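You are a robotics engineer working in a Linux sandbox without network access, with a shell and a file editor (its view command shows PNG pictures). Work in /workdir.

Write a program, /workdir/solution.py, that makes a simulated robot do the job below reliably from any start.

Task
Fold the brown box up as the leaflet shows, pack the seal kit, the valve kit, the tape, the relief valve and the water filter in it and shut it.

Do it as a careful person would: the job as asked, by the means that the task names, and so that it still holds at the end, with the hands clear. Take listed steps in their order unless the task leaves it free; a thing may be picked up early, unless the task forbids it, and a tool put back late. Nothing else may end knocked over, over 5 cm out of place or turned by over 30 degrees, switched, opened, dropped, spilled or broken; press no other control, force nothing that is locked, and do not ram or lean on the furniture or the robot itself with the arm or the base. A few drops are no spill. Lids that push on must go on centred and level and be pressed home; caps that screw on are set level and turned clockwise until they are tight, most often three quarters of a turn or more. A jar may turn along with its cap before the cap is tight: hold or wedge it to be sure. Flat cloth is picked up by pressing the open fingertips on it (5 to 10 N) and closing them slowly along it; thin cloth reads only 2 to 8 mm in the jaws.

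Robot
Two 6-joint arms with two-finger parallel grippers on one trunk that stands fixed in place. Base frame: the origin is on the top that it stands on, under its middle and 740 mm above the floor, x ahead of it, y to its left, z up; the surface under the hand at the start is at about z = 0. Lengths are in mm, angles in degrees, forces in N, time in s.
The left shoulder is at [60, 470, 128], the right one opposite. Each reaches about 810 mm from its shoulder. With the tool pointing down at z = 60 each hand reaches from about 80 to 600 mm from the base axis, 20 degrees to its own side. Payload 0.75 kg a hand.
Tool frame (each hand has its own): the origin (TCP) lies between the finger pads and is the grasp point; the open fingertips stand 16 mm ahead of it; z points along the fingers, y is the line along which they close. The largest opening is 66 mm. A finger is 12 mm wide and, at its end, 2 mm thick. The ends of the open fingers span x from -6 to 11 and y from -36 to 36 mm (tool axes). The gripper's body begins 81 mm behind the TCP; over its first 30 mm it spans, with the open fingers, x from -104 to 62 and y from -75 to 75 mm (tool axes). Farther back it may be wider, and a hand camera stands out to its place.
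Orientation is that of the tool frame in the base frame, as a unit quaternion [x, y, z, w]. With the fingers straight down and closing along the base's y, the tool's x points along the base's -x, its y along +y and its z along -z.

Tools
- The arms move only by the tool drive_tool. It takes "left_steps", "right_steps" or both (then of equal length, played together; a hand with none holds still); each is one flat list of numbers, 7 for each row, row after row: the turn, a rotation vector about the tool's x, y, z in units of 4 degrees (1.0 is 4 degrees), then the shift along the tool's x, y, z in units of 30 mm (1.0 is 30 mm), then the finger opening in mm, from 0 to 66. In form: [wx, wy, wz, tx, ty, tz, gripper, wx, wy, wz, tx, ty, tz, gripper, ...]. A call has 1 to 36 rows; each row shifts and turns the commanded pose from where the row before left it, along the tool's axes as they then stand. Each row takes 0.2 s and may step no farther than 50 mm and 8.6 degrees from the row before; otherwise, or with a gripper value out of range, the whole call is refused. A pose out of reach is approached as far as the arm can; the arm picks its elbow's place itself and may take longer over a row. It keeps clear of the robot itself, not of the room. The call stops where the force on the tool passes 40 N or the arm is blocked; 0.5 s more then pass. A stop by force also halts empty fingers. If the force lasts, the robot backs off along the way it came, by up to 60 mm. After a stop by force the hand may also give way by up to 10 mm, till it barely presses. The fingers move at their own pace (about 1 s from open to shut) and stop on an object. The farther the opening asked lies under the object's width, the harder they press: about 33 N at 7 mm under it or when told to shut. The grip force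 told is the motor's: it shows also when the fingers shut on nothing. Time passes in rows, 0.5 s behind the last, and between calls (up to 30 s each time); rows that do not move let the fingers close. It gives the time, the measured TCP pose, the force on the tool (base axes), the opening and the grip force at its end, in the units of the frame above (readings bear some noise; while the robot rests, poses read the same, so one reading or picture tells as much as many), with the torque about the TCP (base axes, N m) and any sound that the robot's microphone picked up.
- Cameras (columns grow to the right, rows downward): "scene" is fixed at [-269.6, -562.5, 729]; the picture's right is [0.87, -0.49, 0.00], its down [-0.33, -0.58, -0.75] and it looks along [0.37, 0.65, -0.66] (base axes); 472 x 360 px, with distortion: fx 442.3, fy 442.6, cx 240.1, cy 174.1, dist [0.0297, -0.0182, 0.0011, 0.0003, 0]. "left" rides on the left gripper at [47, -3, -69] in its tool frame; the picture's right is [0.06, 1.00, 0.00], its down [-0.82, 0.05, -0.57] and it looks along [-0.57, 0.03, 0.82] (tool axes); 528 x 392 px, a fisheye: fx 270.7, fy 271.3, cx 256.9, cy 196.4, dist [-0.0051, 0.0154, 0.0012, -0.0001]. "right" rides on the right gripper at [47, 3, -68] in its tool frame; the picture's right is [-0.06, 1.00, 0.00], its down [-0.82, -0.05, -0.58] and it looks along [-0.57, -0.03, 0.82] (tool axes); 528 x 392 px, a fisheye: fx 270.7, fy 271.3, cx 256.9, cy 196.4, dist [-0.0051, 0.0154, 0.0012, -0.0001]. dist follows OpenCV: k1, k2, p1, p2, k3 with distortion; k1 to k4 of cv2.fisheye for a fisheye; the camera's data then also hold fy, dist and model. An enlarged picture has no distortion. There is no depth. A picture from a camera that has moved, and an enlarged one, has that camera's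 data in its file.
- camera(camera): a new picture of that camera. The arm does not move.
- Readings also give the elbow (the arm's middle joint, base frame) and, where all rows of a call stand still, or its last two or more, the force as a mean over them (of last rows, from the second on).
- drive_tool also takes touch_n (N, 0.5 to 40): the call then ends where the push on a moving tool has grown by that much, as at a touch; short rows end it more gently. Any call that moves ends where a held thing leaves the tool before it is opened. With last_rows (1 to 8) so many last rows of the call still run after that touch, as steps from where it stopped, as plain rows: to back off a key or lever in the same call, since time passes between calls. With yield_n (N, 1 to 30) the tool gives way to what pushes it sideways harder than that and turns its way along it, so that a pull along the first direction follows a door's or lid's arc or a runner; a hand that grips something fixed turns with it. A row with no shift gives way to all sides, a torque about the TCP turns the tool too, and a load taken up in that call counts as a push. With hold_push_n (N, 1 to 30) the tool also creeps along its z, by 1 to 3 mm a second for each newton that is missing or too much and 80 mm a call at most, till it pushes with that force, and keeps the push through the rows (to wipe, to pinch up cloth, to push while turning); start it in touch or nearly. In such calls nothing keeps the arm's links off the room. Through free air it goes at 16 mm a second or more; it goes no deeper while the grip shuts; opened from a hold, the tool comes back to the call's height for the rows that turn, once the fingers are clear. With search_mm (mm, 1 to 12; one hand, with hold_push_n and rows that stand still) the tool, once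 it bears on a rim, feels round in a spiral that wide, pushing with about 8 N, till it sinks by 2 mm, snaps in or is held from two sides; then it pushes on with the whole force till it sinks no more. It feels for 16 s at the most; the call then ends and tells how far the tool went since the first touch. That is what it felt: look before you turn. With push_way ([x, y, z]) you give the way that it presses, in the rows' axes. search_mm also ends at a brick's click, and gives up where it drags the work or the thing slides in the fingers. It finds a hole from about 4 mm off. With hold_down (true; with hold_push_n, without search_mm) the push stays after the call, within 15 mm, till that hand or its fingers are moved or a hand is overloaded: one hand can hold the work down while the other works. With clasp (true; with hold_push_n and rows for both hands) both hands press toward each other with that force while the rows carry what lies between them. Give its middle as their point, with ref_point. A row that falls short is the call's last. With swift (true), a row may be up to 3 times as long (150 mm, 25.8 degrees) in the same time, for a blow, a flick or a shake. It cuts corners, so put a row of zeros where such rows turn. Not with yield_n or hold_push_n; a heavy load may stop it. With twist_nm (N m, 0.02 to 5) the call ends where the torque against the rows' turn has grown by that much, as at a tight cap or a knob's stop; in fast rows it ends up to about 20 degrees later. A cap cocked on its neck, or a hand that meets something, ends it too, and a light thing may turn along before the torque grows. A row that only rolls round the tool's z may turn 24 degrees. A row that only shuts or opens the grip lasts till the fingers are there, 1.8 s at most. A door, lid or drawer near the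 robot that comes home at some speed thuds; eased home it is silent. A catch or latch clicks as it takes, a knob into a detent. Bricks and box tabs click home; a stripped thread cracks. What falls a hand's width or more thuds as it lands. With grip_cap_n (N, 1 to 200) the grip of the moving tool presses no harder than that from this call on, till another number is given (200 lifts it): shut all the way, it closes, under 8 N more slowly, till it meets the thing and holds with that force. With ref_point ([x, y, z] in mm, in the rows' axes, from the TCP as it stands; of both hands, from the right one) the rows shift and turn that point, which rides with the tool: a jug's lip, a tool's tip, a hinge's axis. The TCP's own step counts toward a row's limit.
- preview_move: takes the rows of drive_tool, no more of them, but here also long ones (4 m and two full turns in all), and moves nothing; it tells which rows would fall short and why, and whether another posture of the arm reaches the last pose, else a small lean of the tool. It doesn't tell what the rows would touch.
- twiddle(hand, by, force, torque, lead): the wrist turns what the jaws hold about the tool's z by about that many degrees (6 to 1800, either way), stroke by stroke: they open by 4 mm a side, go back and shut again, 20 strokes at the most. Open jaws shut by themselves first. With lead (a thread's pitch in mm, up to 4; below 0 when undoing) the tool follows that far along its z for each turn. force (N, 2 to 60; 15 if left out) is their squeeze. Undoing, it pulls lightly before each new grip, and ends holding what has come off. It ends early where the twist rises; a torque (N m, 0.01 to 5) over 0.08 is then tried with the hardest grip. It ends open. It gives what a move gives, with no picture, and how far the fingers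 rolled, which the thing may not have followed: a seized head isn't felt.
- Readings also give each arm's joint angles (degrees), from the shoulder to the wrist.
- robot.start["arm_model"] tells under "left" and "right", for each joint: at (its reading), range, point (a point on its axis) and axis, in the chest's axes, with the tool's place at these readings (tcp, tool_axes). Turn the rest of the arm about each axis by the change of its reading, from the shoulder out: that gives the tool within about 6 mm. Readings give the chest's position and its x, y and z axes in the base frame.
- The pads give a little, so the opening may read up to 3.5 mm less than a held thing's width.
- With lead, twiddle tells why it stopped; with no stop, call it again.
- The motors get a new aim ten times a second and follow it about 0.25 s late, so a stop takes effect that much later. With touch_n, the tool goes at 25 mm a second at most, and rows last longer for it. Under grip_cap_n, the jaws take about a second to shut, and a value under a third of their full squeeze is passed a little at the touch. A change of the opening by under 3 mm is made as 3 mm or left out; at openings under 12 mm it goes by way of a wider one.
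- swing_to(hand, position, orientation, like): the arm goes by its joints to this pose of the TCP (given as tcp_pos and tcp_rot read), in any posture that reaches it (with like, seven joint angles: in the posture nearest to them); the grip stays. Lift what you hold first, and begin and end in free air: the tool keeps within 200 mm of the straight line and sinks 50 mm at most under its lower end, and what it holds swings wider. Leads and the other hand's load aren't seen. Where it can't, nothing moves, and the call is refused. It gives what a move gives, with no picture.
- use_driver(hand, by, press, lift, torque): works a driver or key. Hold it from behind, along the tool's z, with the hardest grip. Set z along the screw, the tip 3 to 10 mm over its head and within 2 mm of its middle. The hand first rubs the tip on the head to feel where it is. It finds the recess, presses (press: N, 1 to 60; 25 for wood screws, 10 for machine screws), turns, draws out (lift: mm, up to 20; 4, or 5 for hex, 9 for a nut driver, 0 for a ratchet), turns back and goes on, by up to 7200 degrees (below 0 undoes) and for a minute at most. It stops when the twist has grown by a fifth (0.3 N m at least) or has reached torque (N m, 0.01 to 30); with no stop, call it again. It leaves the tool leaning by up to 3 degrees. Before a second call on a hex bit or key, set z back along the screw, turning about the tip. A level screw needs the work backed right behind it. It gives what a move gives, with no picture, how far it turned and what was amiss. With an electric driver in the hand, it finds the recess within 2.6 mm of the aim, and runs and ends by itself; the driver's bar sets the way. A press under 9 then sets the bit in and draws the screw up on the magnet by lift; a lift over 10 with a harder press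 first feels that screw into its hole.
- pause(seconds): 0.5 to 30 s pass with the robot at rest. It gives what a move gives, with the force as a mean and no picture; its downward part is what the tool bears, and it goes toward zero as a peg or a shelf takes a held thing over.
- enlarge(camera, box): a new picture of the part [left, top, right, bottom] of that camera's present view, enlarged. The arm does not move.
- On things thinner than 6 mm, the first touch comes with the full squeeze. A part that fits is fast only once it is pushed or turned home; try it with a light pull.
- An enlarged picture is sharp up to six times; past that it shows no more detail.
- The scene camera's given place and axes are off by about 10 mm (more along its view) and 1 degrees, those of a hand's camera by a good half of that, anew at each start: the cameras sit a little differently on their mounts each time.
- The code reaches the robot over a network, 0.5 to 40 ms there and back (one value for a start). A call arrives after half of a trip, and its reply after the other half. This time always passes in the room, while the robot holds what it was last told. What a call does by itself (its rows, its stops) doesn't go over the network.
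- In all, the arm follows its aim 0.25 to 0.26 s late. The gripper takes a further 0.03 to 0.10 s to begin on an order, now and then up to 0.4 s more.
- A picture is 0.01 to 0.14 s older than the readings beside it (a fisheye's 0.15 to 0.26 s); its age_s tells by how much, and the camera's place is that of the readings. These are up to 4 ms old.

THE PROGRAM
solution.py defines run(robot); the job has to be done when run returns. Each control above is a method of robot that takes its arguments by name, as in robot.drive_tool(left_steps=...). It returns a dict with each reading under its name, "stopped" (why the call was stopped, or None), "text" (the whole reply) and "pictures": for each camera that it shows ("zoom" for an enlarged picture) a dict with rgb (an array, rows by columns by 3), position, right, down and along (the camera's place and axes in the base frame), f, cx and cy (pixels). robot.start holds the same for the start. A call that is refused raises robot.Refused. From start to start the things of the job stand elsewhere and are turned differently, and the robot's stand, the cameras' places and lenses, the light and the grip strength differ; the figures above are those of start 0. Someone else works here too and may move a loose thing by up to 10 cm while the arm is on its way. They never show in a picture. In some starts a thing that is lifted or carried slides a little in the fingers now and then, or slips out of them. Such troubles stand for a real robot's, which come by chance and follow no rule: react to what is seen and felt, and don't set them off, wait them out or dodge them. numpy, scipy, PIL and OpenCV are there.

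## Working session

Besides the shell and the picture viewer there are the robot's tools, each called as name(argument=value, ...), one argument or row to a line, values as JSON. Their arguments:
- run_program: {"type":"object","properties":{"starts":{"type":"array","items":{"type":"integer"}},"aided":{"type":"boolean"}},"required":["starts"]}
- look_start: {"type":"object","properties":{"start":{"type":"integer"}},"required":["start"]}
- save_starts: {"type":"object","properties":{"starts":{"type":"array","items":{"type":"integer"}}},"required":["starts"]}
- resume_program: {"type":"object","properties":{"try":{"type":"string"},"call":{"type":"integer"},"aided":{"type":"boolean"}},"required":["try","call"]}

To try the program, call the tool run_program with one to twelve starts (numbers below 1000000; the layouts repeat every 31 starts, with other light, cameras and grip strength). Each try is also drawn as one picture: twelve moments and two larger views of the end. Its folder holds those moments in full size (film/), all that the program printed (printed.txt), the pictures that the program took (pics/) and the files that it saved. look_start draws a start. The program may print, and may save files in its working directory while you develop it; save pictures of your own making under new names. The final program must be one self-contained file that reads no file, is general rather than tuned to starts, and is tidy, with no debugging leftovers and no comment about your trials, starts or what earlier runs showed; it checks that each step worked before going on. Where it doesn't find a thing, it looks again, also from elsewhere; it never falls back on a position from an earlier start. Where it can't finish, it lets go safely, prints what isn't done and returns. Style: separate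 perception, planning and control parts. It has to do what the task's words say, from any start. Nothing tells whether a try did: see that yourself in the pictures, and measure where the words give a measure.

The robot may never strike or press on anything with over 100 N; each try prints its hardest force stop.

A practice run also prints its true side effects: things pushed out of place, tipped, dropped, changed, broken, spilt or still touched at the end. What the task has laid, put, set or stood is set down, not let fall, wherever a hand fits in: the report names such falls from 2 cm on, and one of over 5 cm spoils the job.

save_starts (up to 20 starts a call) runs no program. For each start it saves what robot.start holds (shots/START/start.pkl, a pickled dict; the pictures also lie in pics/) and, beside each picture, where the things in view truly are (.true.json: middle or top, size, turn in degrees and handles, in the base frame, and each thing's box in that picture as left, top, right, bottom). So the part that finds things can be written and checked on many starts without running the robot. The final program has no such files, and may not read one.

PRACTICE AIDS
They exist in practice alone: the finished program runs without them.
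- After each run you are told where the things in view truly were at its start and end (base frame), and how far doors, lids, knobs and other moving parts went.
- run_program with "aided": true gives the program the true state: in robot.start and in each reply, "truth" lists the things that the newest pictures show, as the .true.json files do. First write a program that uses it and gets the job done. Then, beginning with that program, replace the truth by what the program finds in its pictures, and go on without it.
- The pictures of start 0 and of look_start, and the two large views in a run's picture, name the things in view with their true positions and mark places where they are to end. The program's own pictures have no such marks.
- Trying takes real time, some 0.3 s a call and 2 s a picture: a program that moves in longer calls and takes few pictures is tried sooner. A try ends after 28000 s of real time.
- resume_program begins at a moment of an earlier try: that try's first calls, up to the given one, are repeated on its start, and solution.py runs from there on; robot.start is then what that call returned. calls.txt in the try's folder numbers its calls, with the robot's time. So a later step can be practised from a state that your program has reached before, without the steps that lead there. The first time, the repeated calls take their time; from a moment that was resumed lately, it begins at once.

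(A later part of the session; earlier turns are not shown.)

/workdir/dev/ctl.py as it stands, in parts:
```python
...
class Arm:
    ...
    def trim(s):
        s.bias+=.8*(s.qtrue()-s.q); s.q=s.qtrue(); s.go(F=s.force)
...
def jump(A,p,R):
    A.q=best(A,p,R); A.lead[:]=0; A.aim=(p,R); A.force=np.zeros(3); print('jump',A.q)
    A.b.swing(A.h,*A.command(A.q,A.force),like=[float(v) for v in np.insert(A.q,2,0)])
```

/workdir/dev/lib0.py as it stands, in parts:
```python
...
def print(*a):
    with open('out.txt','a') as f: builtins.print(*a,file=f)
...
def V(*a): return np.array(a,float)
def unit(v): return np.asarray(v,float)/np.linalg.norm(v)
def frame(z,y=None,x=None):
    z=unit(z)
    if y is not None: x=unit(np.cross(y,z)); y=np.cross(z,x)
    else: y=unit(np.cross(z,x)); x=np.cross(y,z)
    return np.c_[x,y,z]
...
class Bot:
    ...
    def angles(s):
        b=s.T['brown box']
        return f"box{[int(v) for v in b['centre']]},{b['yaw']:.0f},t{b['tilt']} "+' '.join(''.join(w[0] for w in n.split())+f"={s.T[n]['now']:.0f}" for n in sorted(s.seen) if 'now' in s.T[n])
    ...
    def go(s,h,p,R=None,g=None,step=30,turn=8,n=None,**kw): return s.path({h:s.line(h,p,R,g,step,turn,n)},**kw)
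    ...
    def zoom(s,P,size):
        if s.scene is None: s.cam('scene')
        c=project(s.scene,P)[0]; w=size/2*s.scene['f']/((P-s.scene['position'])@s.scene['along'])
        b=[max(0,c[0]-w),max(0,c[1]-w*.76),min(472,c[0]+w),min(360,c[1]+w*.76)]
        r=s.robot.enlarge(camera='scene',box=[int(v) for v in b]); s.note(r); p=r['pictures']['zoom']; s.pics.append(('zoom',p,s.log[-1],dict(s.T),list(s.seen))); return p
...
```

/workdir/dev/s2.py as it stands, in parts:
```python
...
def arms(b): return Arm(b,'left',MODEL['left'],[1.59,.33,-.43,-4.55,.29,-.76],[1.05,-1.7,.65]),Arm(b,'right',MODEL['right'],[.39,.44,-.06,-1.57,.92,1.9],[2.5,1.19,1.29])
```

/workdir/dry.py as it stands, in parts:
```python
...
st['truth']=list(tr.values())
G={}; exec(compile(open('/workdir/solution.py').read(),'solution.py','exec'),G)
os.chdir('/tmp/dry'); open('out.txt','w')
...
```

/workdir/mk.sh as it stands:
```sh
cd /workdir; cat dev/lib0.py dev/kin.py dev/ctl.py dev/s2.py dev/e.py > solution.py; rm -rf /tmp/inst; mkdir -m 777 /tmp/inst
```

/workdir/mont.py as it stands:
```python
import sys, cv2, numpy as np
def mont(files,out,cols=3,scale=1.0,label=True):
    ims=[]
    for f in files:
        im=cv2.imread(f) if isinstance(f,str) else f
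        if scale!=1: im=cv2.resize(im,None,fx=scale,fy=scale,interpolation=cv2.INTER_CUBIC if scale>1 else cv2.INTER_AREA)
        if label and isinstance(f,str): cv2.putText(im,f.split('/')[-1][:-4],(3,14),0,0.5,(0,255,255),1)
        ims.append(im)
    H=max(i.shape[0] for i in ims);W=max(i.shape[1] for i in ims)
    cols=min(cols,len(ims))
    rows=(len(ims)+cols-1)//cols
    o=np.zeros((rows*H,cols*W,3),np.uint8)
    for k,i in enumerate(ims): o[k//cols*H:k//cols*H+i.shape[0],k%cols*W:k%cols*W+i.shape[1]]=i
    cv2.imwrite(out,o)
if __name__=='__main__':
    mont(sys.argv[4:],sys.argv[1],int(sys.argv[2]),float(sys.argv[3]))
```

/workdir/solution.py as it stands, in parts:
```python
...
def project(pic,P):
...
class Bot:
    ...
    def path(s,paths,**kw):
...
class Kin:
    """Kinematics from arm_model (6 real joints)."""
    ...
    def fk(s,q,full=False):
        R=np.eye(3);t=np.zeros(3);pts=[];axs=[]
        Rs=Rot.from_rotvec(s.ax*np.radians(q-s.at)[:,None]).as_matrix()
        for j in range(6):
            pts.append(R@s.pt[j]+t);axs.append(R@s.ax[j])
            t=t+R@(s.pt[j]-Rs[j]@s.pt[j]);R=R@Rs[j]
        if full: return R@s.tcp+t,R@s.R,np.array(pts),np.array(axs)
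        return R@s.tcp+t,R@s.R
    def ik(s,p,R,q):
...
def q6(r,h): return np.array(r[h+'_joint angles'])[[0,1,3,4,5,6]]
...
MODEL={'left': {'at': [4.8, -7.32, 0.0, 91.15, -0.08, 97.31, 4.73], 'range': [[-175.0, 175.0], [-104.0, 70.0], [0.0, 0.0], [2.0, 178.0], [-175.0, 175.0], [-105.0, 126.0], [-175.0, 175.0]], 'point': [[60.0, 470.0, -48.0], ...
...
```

View /workdir/view/a.png

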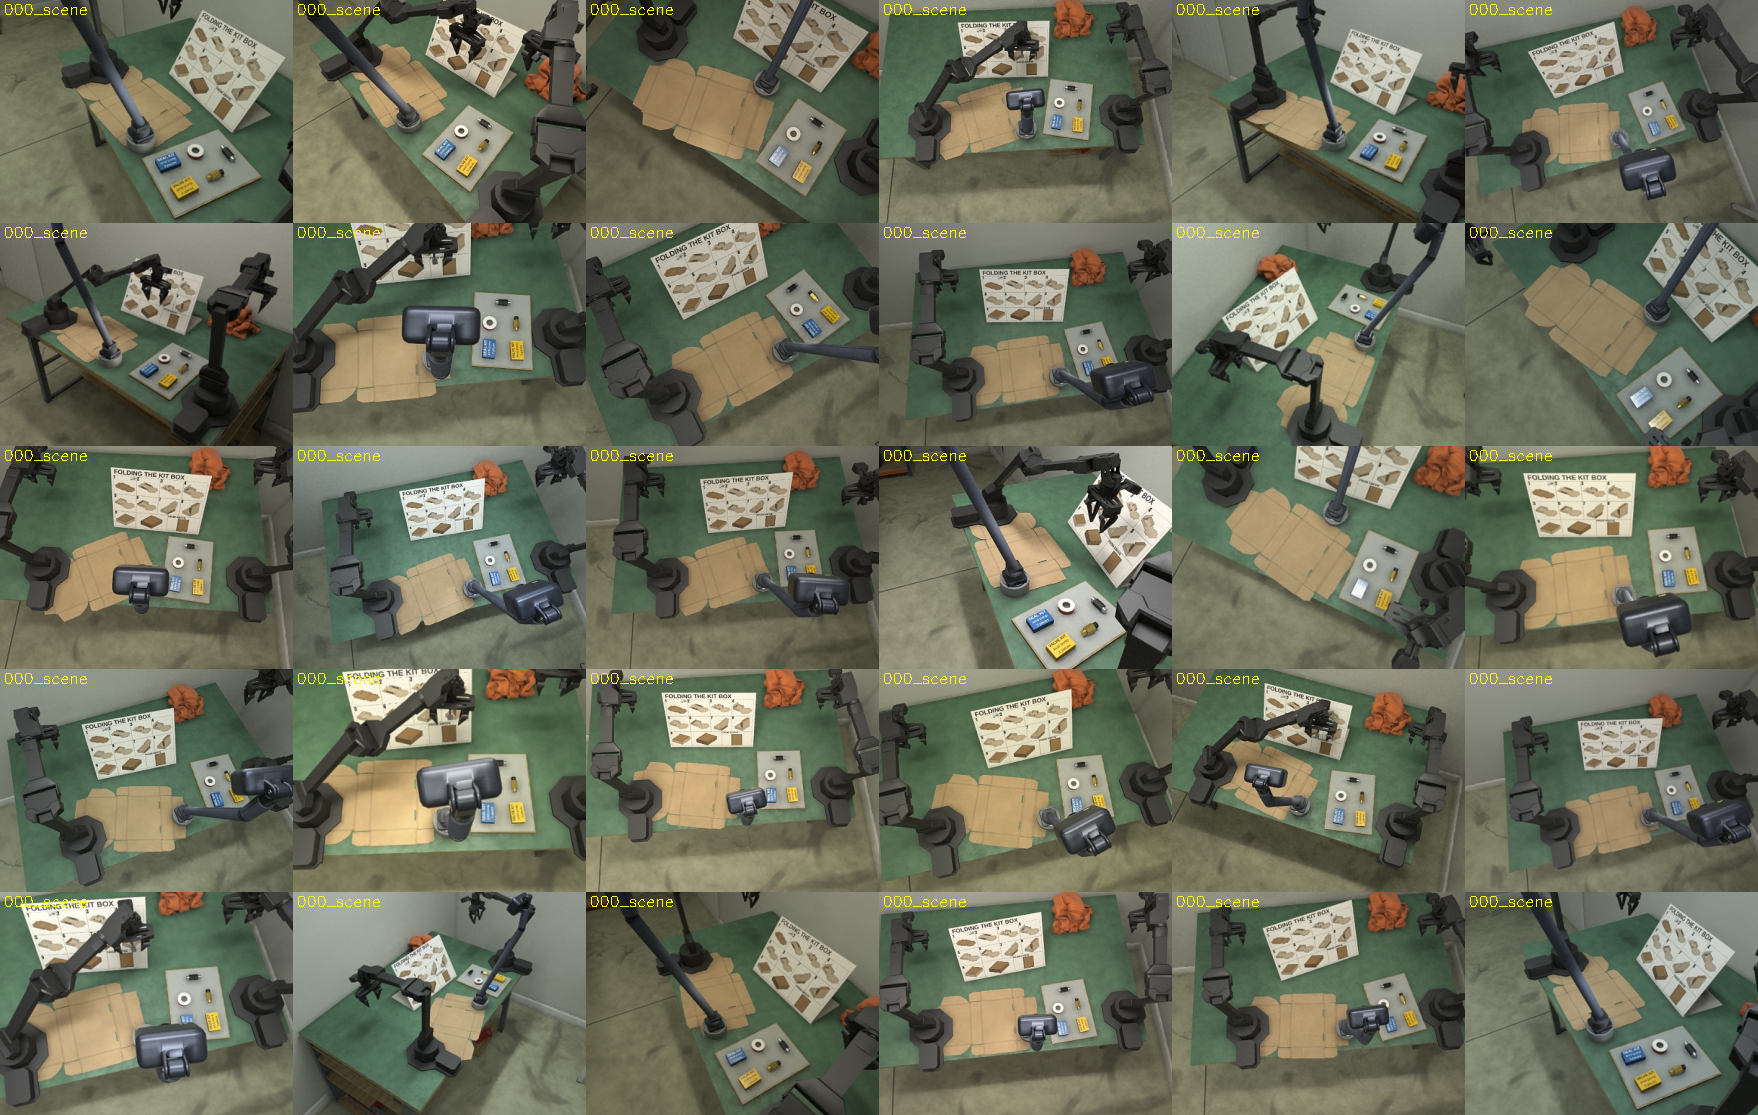

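```bash
cd /workdir && cat > dev/e.py <<'E'
def exp(b):
    F,K=arms(b)
    p=V(230,-130,130); v=unit(p-b.scene['position']); print(b.scene['position'],v)
    z=V(0.3,1,-.3); z=unit(z-v*(z@v))
    for R in (frame(z,x=v),frame(z,y=v)):
        jump(K,p,R); K.go(g=66); K.trim(); b.zoom(p-z*100,300); b.zoom(p-z*50,170)
    K.go(g=0,n=6); b.zoom(p-z*15,120)
    jump(K,p,frame(z,x=v)); b.zoom(p-z*40,150)
    jump(K,p,frame(z,x=-v)); K.go(g=66,n=6); b.zoom(p-z*70,240)
E
./mk.sh; python3 dry.py 2
```

```text
jump [ 52.3  -9.3 155.9 -28.9 -45.5  19.1]
jump [ 53.3  -8.9 156.4 -27.3 -46.1 -72.2]
jump [ 52.3  -9.3 155.9 -28.9 -45.5  19.1]
jump [  52.3   -8.   156.5  -28.1  -47.4 -162.2]
```

run_program(
  starts=[2],
  aided=true,
)

```text
start 2: the program ran to its end; ended at 18 s after 17 calls; force stops 0; side effects: none; picture: runs/021_start2/film.png
truly, at the start (base frame, mm): brown box middle [186.0, -96.0, 2.0], turned -165.0 degrees; seal kit middle [210.0, 186.0, 22.0], turned 177.0 degrees; brown box inside top [186.0, -98.0, 3.0], turned -165.0 degrees; valve kit middle [212.0, 286.0, 22.0], turned -178.0 degrees; tape middle [110.0, 189.0, 21.0], turned 89.0 degrees; relief valve middle [107.0, 289.0, 23.0], turned 89.0 degrees; water filter middle [21.0, 241.0, 23.0], turned 179.0 degrees; brown box lid flap middle [265.0, -395.0, 2.0], turned to 0.0 degrees (shut 90.0, open 0.0); brown box left lid wing middle [359.0, -272.0, 2.0], turned to 0.0 degrees (shut 90.0, open 0.0); brown box lid middle [240.0, -300.0, 2.0], turned to -0.0 degrees (shut 90.0, open 0.0); brown box right lid wing middle [123.0, -335.0, 2.0], turned to 0.0 degrees (shut 90.0, open 0.0); brown box left back ear middle [342.0, -166.0, 2.0], turned to 0.0 degrees (shut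 90.0, open 0.0); brown box back wall middle [214.0, -201.0, 2.0], turned to -0.0 degrees (shut 90.0, open 0.0); spares board middle [126.0, 239.0, 6.0], turned 89.0 degrees; brown box right back ear middle [85.0, -234.0, 2.0], turned to 0.0 degrees (shut 90.0, open 0.0)
truly, at the end (base frame, mm): brown box middle [186.0, -96.0, 2.0], turned -165.0 degrees; seal kit middle [210.0, 186.0, 22.0], turned 177.0 degrees; brown box inside top [186.0, -98.0, 3.0], turned -165.0 degrees; valve kit middle [212.0, 286.0, 22.0], turned -178.0 degrees; tape middle [110.0, 189.0, 21.0], turned 89.0 degrees; relief valve middle [107.0, 289.0, 23.0], turned 89.0 degrees; water filter middle [21.0, 241.0, 23.0], turned 179.0 degrees; brown box back wall middle [214.0, -201.0, 2.0], turned to -0.0 degrees (shut 90.0, open 0.0); brown box left back ear middle [342.0, -166.0, 2.0], turned to 0.0 degrees (shut 90.0, open 0.0); brown box left side middle [315.0, -62.0, 2.0], turned to 0.0 degrees (shut 90.0, open 0.0); brown box lid middle [240.0, -300.0, 2.0], turned to -0.0 degrees (shut 90.0, open 0.0); brown box right back ear middle [85.0, -234.0, 2.0], turned to 0.0 degrees (shut 90.0, open 0.0); brown box front wall middle [158.0, 9.0, 2.0], turned to -0.0 degrees (shut 90.0, open 0.0); brown box right side middle [57.0, -130.0, 2.0], turned to 0.0 degrees (shut 90.0, open 0.0); brown box left lid wing middle [359.0, -272.0, 2.0], turned to 0.0 degrees (shut 90.0, open 0.0); brown box left front ear middle [287.0, 42.0, 2.0], turned to -0.0 degrees (shut 90.0, open 0.0)
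truly, parts that move: brown box lid flap turns from 90 (shut) to 0 (open) degrees: 0 at the start, 0 to 0 on the way, 0 at the end; brown box left lid wing turns from 90 (shut) to 0 (open) degrees: 0 at the start, 0 to 0 on the way, 0 at the end; brown box lid turns from 90 (shut) to 0 (open) degrees: -0 at the start, -0 to -0 on the way, -0 at the end; brown box right lid wing turns from 90 (shut) to 0 (open) degrees: 0 at the start, 0 to 0 on the way, 0 at the end; brown box left back ear turns from 90 (shut) to 0 (open) degrees: 0 at the start, 0 to 0 on the way, 0 at the end; brown box back wall turns from 90 (shut) to 0 (open) degrees: -0 at the start, -0 to -0 on the way, -0 at the end; brown box right back ear turns from 90 (shut) to 0 (open) degrees: 0 at the start, 0 to 0 on the way, 0 at the end; brown box left side turns from 90 (shut) to 0 (open) degrees: 0 at the start, 0 to 0 on the way, 0 at the end
```

```bash
cd /workdir && cat dev/off.py; cat > /tmp/g.py <<'E'
exec(open('/workdir/solution.py').read()); print=builtins.print
import glob,sys; sys.path.insert(0,'/workdir')
from mont import mont
log,pics=pickle.load(open(sorted(glob.glob('runs/*'))[-1]+'/log.pkl','rb'))
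Kn=Kin(MODEL['right']); ims=[]
for n,p,r,*_ in pics:
    q=Kn.ik(V(*r['right_tcp_pos']),Rot.from_quat(r['right_tcp_rot']).as_matrix(),q6(r,'right'))[0]+V(.39,.44,-.06,-1.57,.92,1.9)
    t,R=Kn.fk(q); t=t+V(2.5,1.19,0); v=R.T@unit(t-p['position']); ax=1 if abs(v[0])>.7 else 0
    im=cv2.resize(np.clip((p['rgb'][...,::-1]/255.)**.55*255,0,255).astype(np.uint8),None,fx=1.8,fy=1.8,interpolation=cv2.INTER_CUBIC)
    for a in range(-120,121,20):
        for z in range(16,-240,-20):
            P=V(0,0,z);P[ax]=a; u=(project(p,t+R@P)[0]+.5)*1.8-.5
            cv2.circle(im,(int(u[0]),int(u[1])),2,(0,0,255) if a and z!=16 else (255,255,0),-1)
            if z==16: cv2.putText(im,'xy'[ax]+str(a),(int(u[0]),int(u[1])),0,.4,(255,255,255))
    ims.append(im)
mont(ims[:4],'view/a.png',2,1); mont(ims[4:],'view/b.png',2,1)
E
python3 /tmp/g.py
```

```text
import builtins
exec(open('/workdir/dev/lib0.py').read()); exec(open('/workdir/dev/kin.py').read())
print=builtins.print
import sys; sys.path.insert(0,'/workdir')
```

View /workdir/view/a.png

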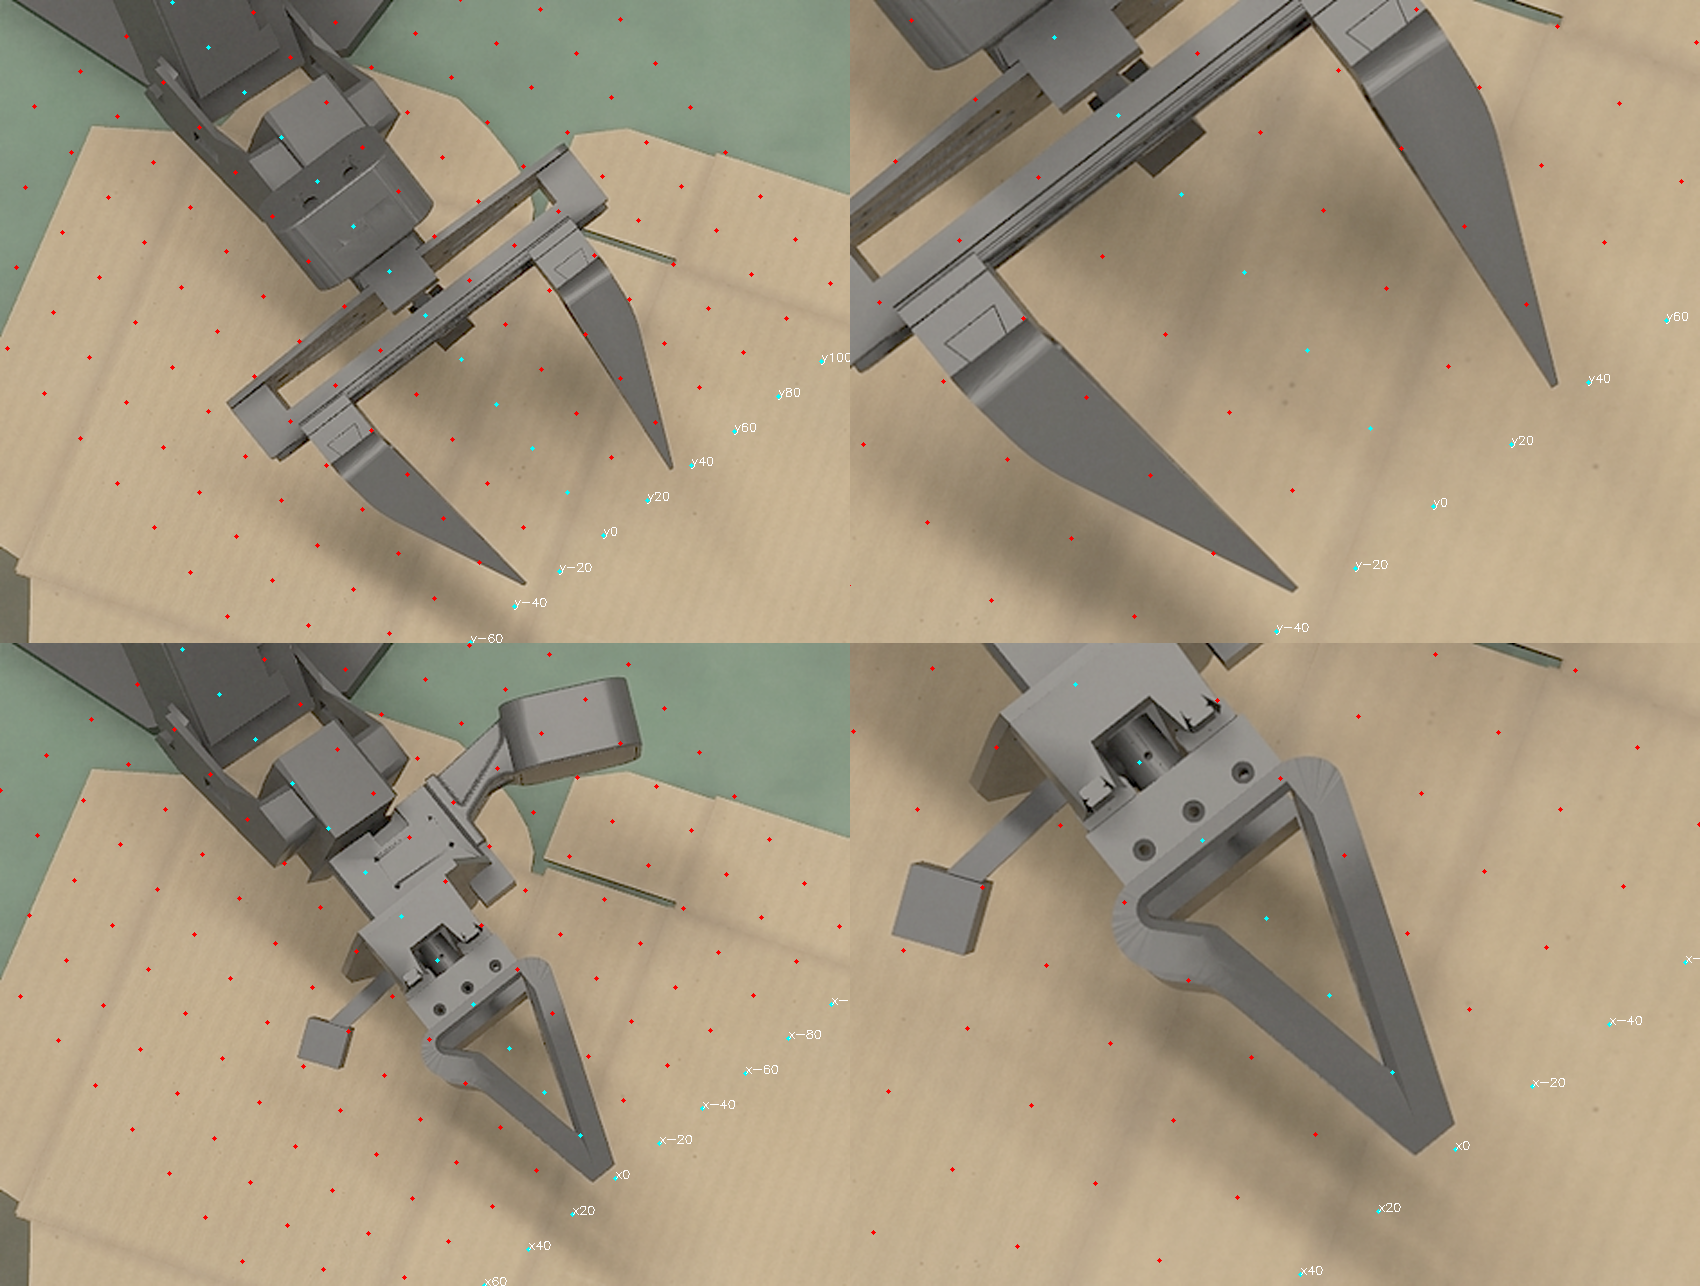

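View /workdir/view/b.png

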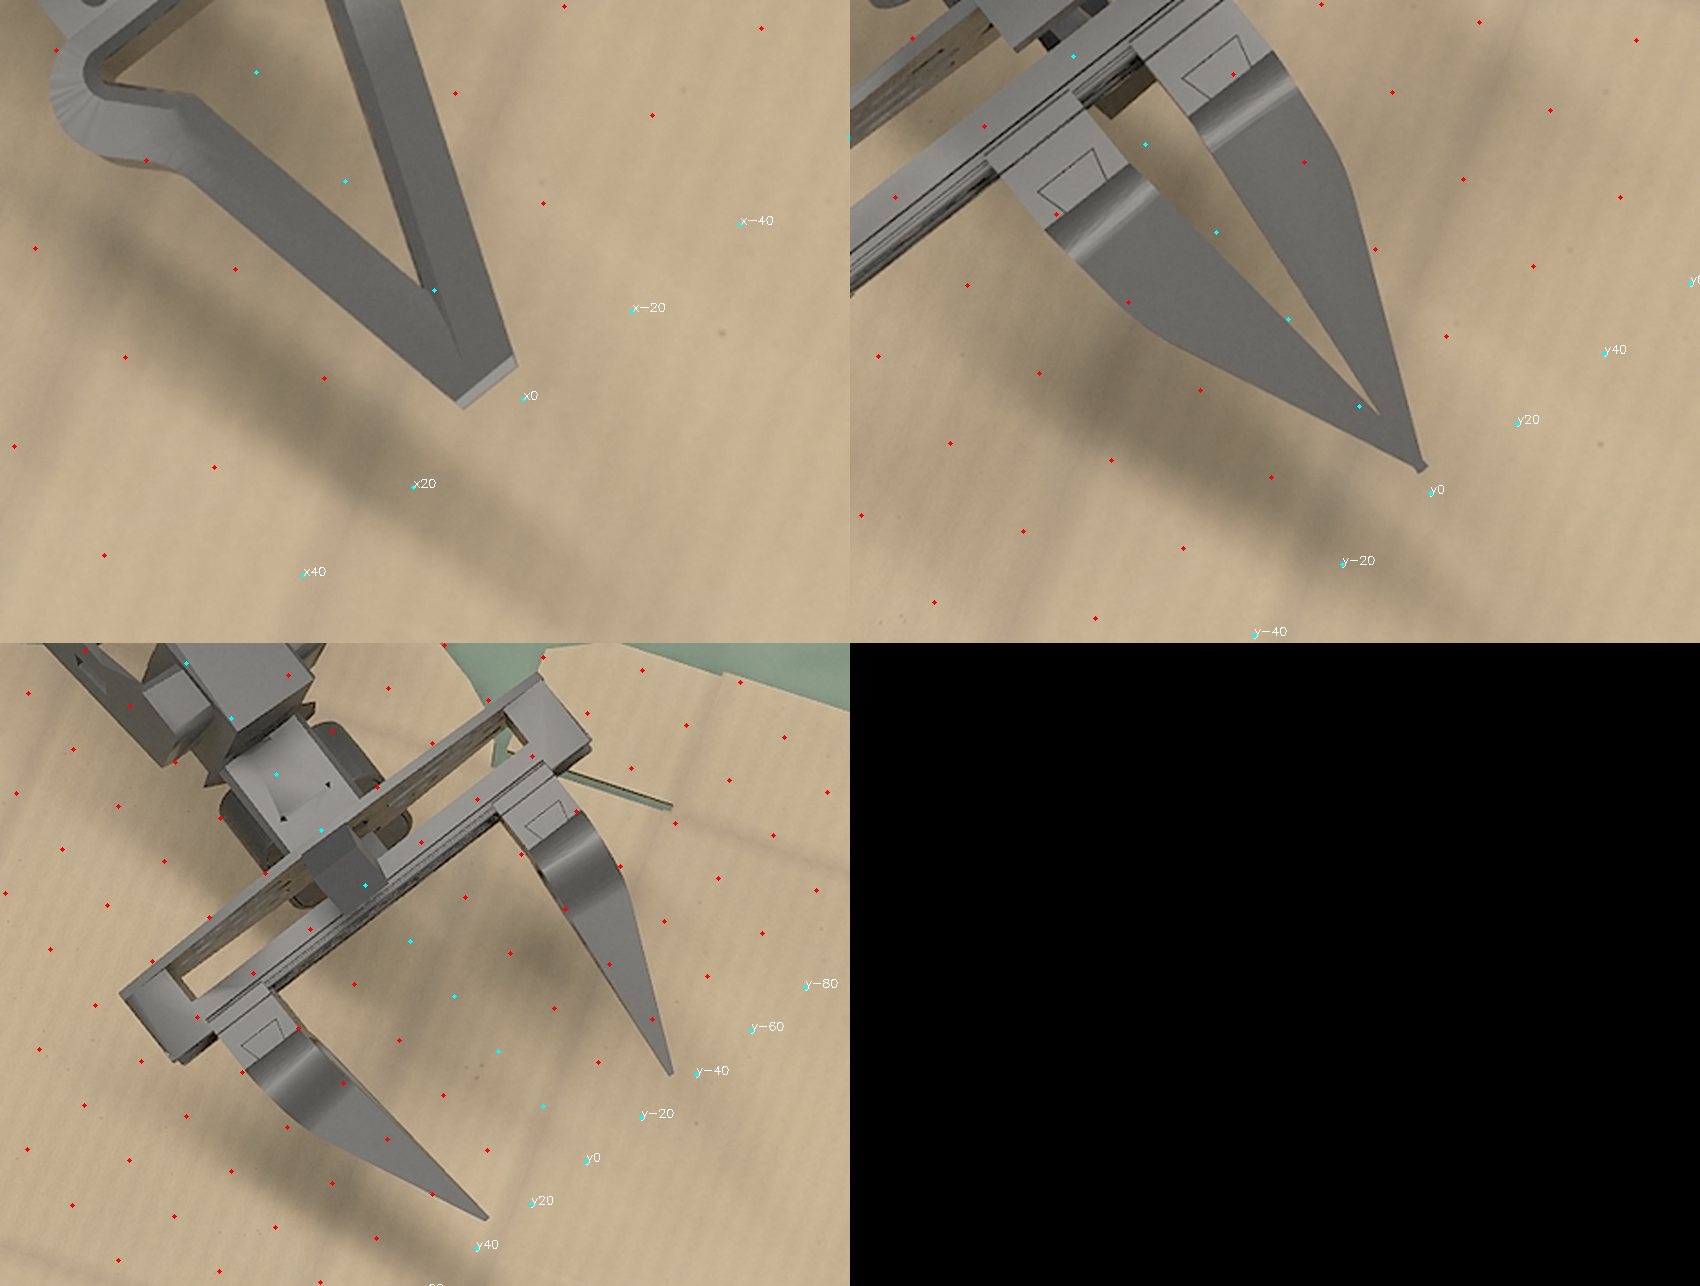

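```bash
cd /workdir
mkdir -p src old && cp dev/* old/ && cat > src/a_geometry.py <<'E'
"""Folds a flat roll-front mailer box, packs five spares into it and shuts it.

The file has five parts: models (arm, hand and box), perception, planning, control and the job.
Lengths are in mm, angles in degrees, forces in N.
"""
import itertools
from dataclasses import dataclass, field, replace

import cv2
import numpy as np
from scipy.optimize import least_squares, minimize
from scipy.spatial.distance import cdist
from scipy.spatial.transform import Rotation


class Trouble(Exception):
    """A step did not work."""


# ======================================================================================
# Models
# ======================================================================================

X, Y, Z = np.eye(3)
ZERO = np.zeros(3)
DOWN = np.diag([-1.0, 1.0, -1.0])       # tool pointing down, closing along y
TIP = np.array([3.0, 0.0, 16.0])        # middle of the fingertips, in the tool frame
OPEN = 66.0


def vec(*values):
    return np.array(values, float)


def unit(v):
    v = np.asarray(v, float)
    return v / np.maximum(np.linalg.norm(v, axis=-1, keepdims=True), 1e-12)


def sin(degrees):
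    return np.sin(np.radians(degrees))


def cos(degrees):
    return np.cos(np.radians(degrees))


def atan2(y, x):
    return np.degrees(np.arctan2(y, x))


def wrap(degrees, period=360.0):
    return (degrees + period / 2) % period - period / 2


def turn(axis, degrees):
    """Rotation matrices about a unit axis, one for each angle."""
    k = np.array([[0, -axis[2], axis[1]], [axis[2], 0, -axis[0]], [-axis[1], axis[0], 0]])
    degrees = np.asarray(degrees, float)[..., None, None]
    return np.eye(3) + sin(degrees) * k + (1 - cos(degrees)) * (k @ k)


def from_rotvec(degrees):
    return turn(unit(degrees), np.linalg.norm(degrees))


def to_rotvec(matrix):
    return np.degrees(Rotation.from_matrix(matrix).as_rotvec())


class Kinematics:
    """Closed-form kinematics of one arm. All methods take arrays of poses or joint angles."""

    REAL_JOINTS = [0, 1, 3, 4, 5, 6]

    def __init__(self, model, chest):
        points = np.array(model["point"]) + chest
        upper = points[3] - points[1]
        mirror = np.sign(model["axis"][0][2])
        self.signs = vec(mirror, 1, 1, mirror, 1, mirror)
        ahead = turn(Z, mirror * model["at"][0]) @ X
        self.shoulder = points[1]
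        self.upper = np.linalg.norm(upper)
        self.crook = atan2(upper @ ahead, upper[2]) - model["at"][1]
        self.fore = np.linalg.norm(points[5] - points[3])
        self.hand = np.linalg.norm(np.array(model["tcp"]) + chest - points[5])
        self.low, self.high = np.array(model["range"])[self.REAL_JOINTS].T

    def links(self, q):
        """Elbow, wrist, TCP, tool orientation and the six joint axes."""
        q1, q2, q3, q4, q5, q6 = np.moveaxis(np.asarray(q, float), -1, 0)
        waist = turn(Z, q1)
        forearm = waist @ turn(Y, q2 + q3) @ turn(Z, q4)
        tool = forearm @ turn(Y, q5) @ turn(Z, q6)
        elbow = self.shoulder + self.upper * (waist @ turn(Y, q2 + self.crook))[..., 2]
        wrist = elbow + self.fore * forearm[..., 2]
        axes = np.stack([waist[..., 2], waist[..., 1], waist[..., 1],
                         forearm[..., 2], forearm[..., 1], tool[..., 2]], -2)
        return elbow, wrist, wrist + self.hand * tool[..., 2], tool, axes

    def forward(self, q):
        return self.links(q)[2:4]

    def inverse(self, tcp, tool, near=None):
        """Joint angles, elbow up; NaN out of reach. `near` picks the wrist's posture."""
        to_wrist = tcp - self.hand * tool[..., 2] - self.shoulder
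        span = np.linalg.norm(to_wrist, axis=-1)
        with np.errstate(invalid="ignore"):
            bend = np.degrees(np.arccos(
                (span ** 2 - self.upper ** 2 - self.fore ** 2) / (2 * self.upper * self.fore)))
        q1 = atan2(to_wrist[..., 1], to_wrist[..., 0])
        q2 = (atan2(np.hypot(to_wrist[..., 0], to_wrist[..., 1]), to_wrist[..., 2]) - self.crook
              - atan2(self.fore * sin(bend), self.upper + self.fore * cos(bend)))
        q3 = bend + self.crook
        rest = np.swapaxes(turn(Z, q1) @ turn(Y, q2 + q3), -1, -2) @ tool
        q = np.stack([q1, q2, q3, atan2(rest[..., 1, 2], rest[..., 0, 2]),
                      atan2(np.hypot(rest[..., 0, 2], rest[..., 1, 2]), rest[..., 2, 2]),
                      atan2(rest[..., 2, 1], -rest[..., 2, 0])], -1)
        if near is None:
            return q
        flipped = wrap(q * vec(1, 1, 1, 1, -1, 1) + vec(0, 0, 0, 180, 0, 180))
        return np.where(np.abs(wrap(q[..., 3:4] - near[3])) > 90, flipped, q)

    def room(self, q):
        """Degrees left to the nearest joint limit; very negative out of reach."""
        return np.nan_to_num(np.minimum(q - self.low, self.high - q).min(-1), nan=-90.0)

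    def torques(self, q, point, force):
        """Joint torques (N m) that make the hand push with `force` at `point` (tool frame)."""
        elbow, wrist, tcp, tool, axes = self.links(q)
        pivots = np.array([self.shoulder, self.shoulder, elbow, wrist, wrist, wrist])
        return np.cross(axes, tcp + tool @ point - pivots) @ force / 1000

    def weight_levers(self, q):
        """Lever (m) of gravity about each joint for the upper arm, forearm, tool z and tool x."""
        elbow, wrist, _, tool, axes = self.links(q)
        parts = np.array([elbow - self.shoulder, wrist - elbow, 100 * tool[:, 2], 100 * tool[:, 0]])
        return axes @ np.cross(parts, -Z).T / 1000
E
cat > /tmp/s.py <<'E'
exec(open('/workdir/src/a_geometry.py').read())
import pickle,glob
np.set_printoptions(precision=3,suppress=True,linewidth=200)
rows=[]
for d in glob.glob('runs/00[78]_*'):
    log,_=pickle.load(open(d+'/log.pkl','rb')); st=pickle.load(open(f'shots/{d.split("start")[1]}/start.pkl','rb'))
    for h in('left','right'):
        K=Kinematics(st['arm_model'][h],vec(0,0,128)); prev=None; n=0;e=[]
        for r in log:
            if h not in r['cmd']: continue
            qr=np.array(r[h+'_joint angles'])[K.REAL_JOINTS]*K.signs
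            q=K.inverse(vec(*r[h+'_tcp_pos']),Rotation.from_quat(r[h+'_tcp_rot']).as_matrix(),qr); qc=K.inverse(*r['cmd'][h],qr); e.append(q-qr)
            if prev is not None and np.abs(qc-prev).max()>.01: rows.append((d,q-qc,K.weight_levers(q),qc-prev,q)); n+=1
            prev=qc
        print(d,h,n,K.upper,K.crook,K.fore,K.hand,np.mean(e,0),np.std(e,0))
print([k for k in st if 'chest' in k])
for sel in ('007','008'):
  for j,cols in enumerate(([],[0,1,2,3],[1,2,3],[2,3],[2,3],[3])):
    R=[r for r in rows if abs(r[3][j])>1.5 and sel in r[0] and abs(r[1][j])<4 and abs(r[4][4])>20]
    if len(R)<6: continue
    A=np.array([np.r_[r[2][j,cols],np.sign(r[3][j]),1] for r in R]); y=np.array([r[1][j] for r in R])
    w=np.linalg.lstsq(A,y,rcond=None)[0]; print(sel,j,len(R),w,np.std(A@w-y).round(3))
E
python3 /tmp/s.py
```

```text
Traceback (most recent call last):
  File "/tmp/s.py", line 10, in <module>
    if h not in r['cmd']: continue
                ~^^^^^^^
KeyError: 'cmd'
```

```bash
cd /workdir && sed -i "s/if h not in r\['cmd'\]/if h not in r.get('cmd',{})/" /tmp/s.py && python3 /tmp/s.py
```

```text
runs/007_start16 left 0 305.9392259910455 11.221610120237806 300.0364811152137 199.73209556803826 nan nan
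runs/007_start16 right 0 305.8402360710572 11.223980991335315 300.0341480565171 199.73817862391755 nan nan
runs/007_start2 left 0 305.9126836206698 11.231745167974356 299.98279950690505 199.73897967096957 nan nan
runs/007_start2 right 0 305.85336355842156 11.232551334194374 299.94449486530004 199.73807849281022 nan nan
runs/008_start2 left 45 305.9126836206698 11.231745167974356 299.98279950690505 199.73897967096957 [ 0.009 -0.051  0.075  0.038 -0.079 -0.036] [0.052 0.08  0.149 0.081 0.095 0.097]
runs/008_start2 right 45 305.85336355842156 11.232551334194374 299.94449486530004 199.73807849281022 [ 0.008 -0.018  0.03  -0.015 -0.064  0.047] [0.047 0.049 0.074 0.08  0.067 0.082]
runs/008_start11 left 45 305.8530529519037 11.223887044320689 300.08728730154496 199.74170821338242 [-0.002 -0.039  0.045  0.01  -0.057 -0.052] [0.059 0.046 0.064 0.082 0.072 0.086]
runs/008_start11 right 45 305.9262819700197 11.232960160406497 299.96403117707297 199.7421838270524 [-0.007 -0.018  0.03   0.    -0.052  0.045] [0.048 0.061 0.084 0.062 0.081 0.063]
['chest position', 'chest axes']
008 0 100 [-0.128  0.166] 0.508
008 1 94 [ 3.862  4.413 -4.394  1.43  -0.533 -0.932] 0.253
008 2 114 [23.996  5.683  1.376 -0.515 -7.034] 0.439
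008 3 78 [-4.709  0.678 -0.194 -0.111] 0.348
008 4 100 [-1.542  1.946 -0.146  0.469] 0.295
008 5 99 [ 4.387 -0.32  -0.006] 0.419
numpy/_core/fromnumeric.py:3860: RuntimeWarning: Mean of empty slice.
  return _methods._mean(a, axis=axis, dtype=dtype,
numpy/_core/_methods.py:144: RuntimeWarning: invalid value encountered in scalar divide
  ret = ret.dtype.type(ret / rcount)
numpy/_core/_methods.py:222: RuntimeWarning: Degrees of freedom <= 0 for slice
  ret = _var(a, axis=axis, dtype=dtype, out=out, ddof=ddof,
numpy/_core/_methods.py:180: RuntimeWarning: invalid value encountered in divide
  arrmean = um.true_divide(arrmean, div, out=arrmean,
numpy/_core/_methods.py:214: RuntimeWarning: invalid value encountered in scalar divide
  ret = ret.dtype.type(ret / rcount)
```

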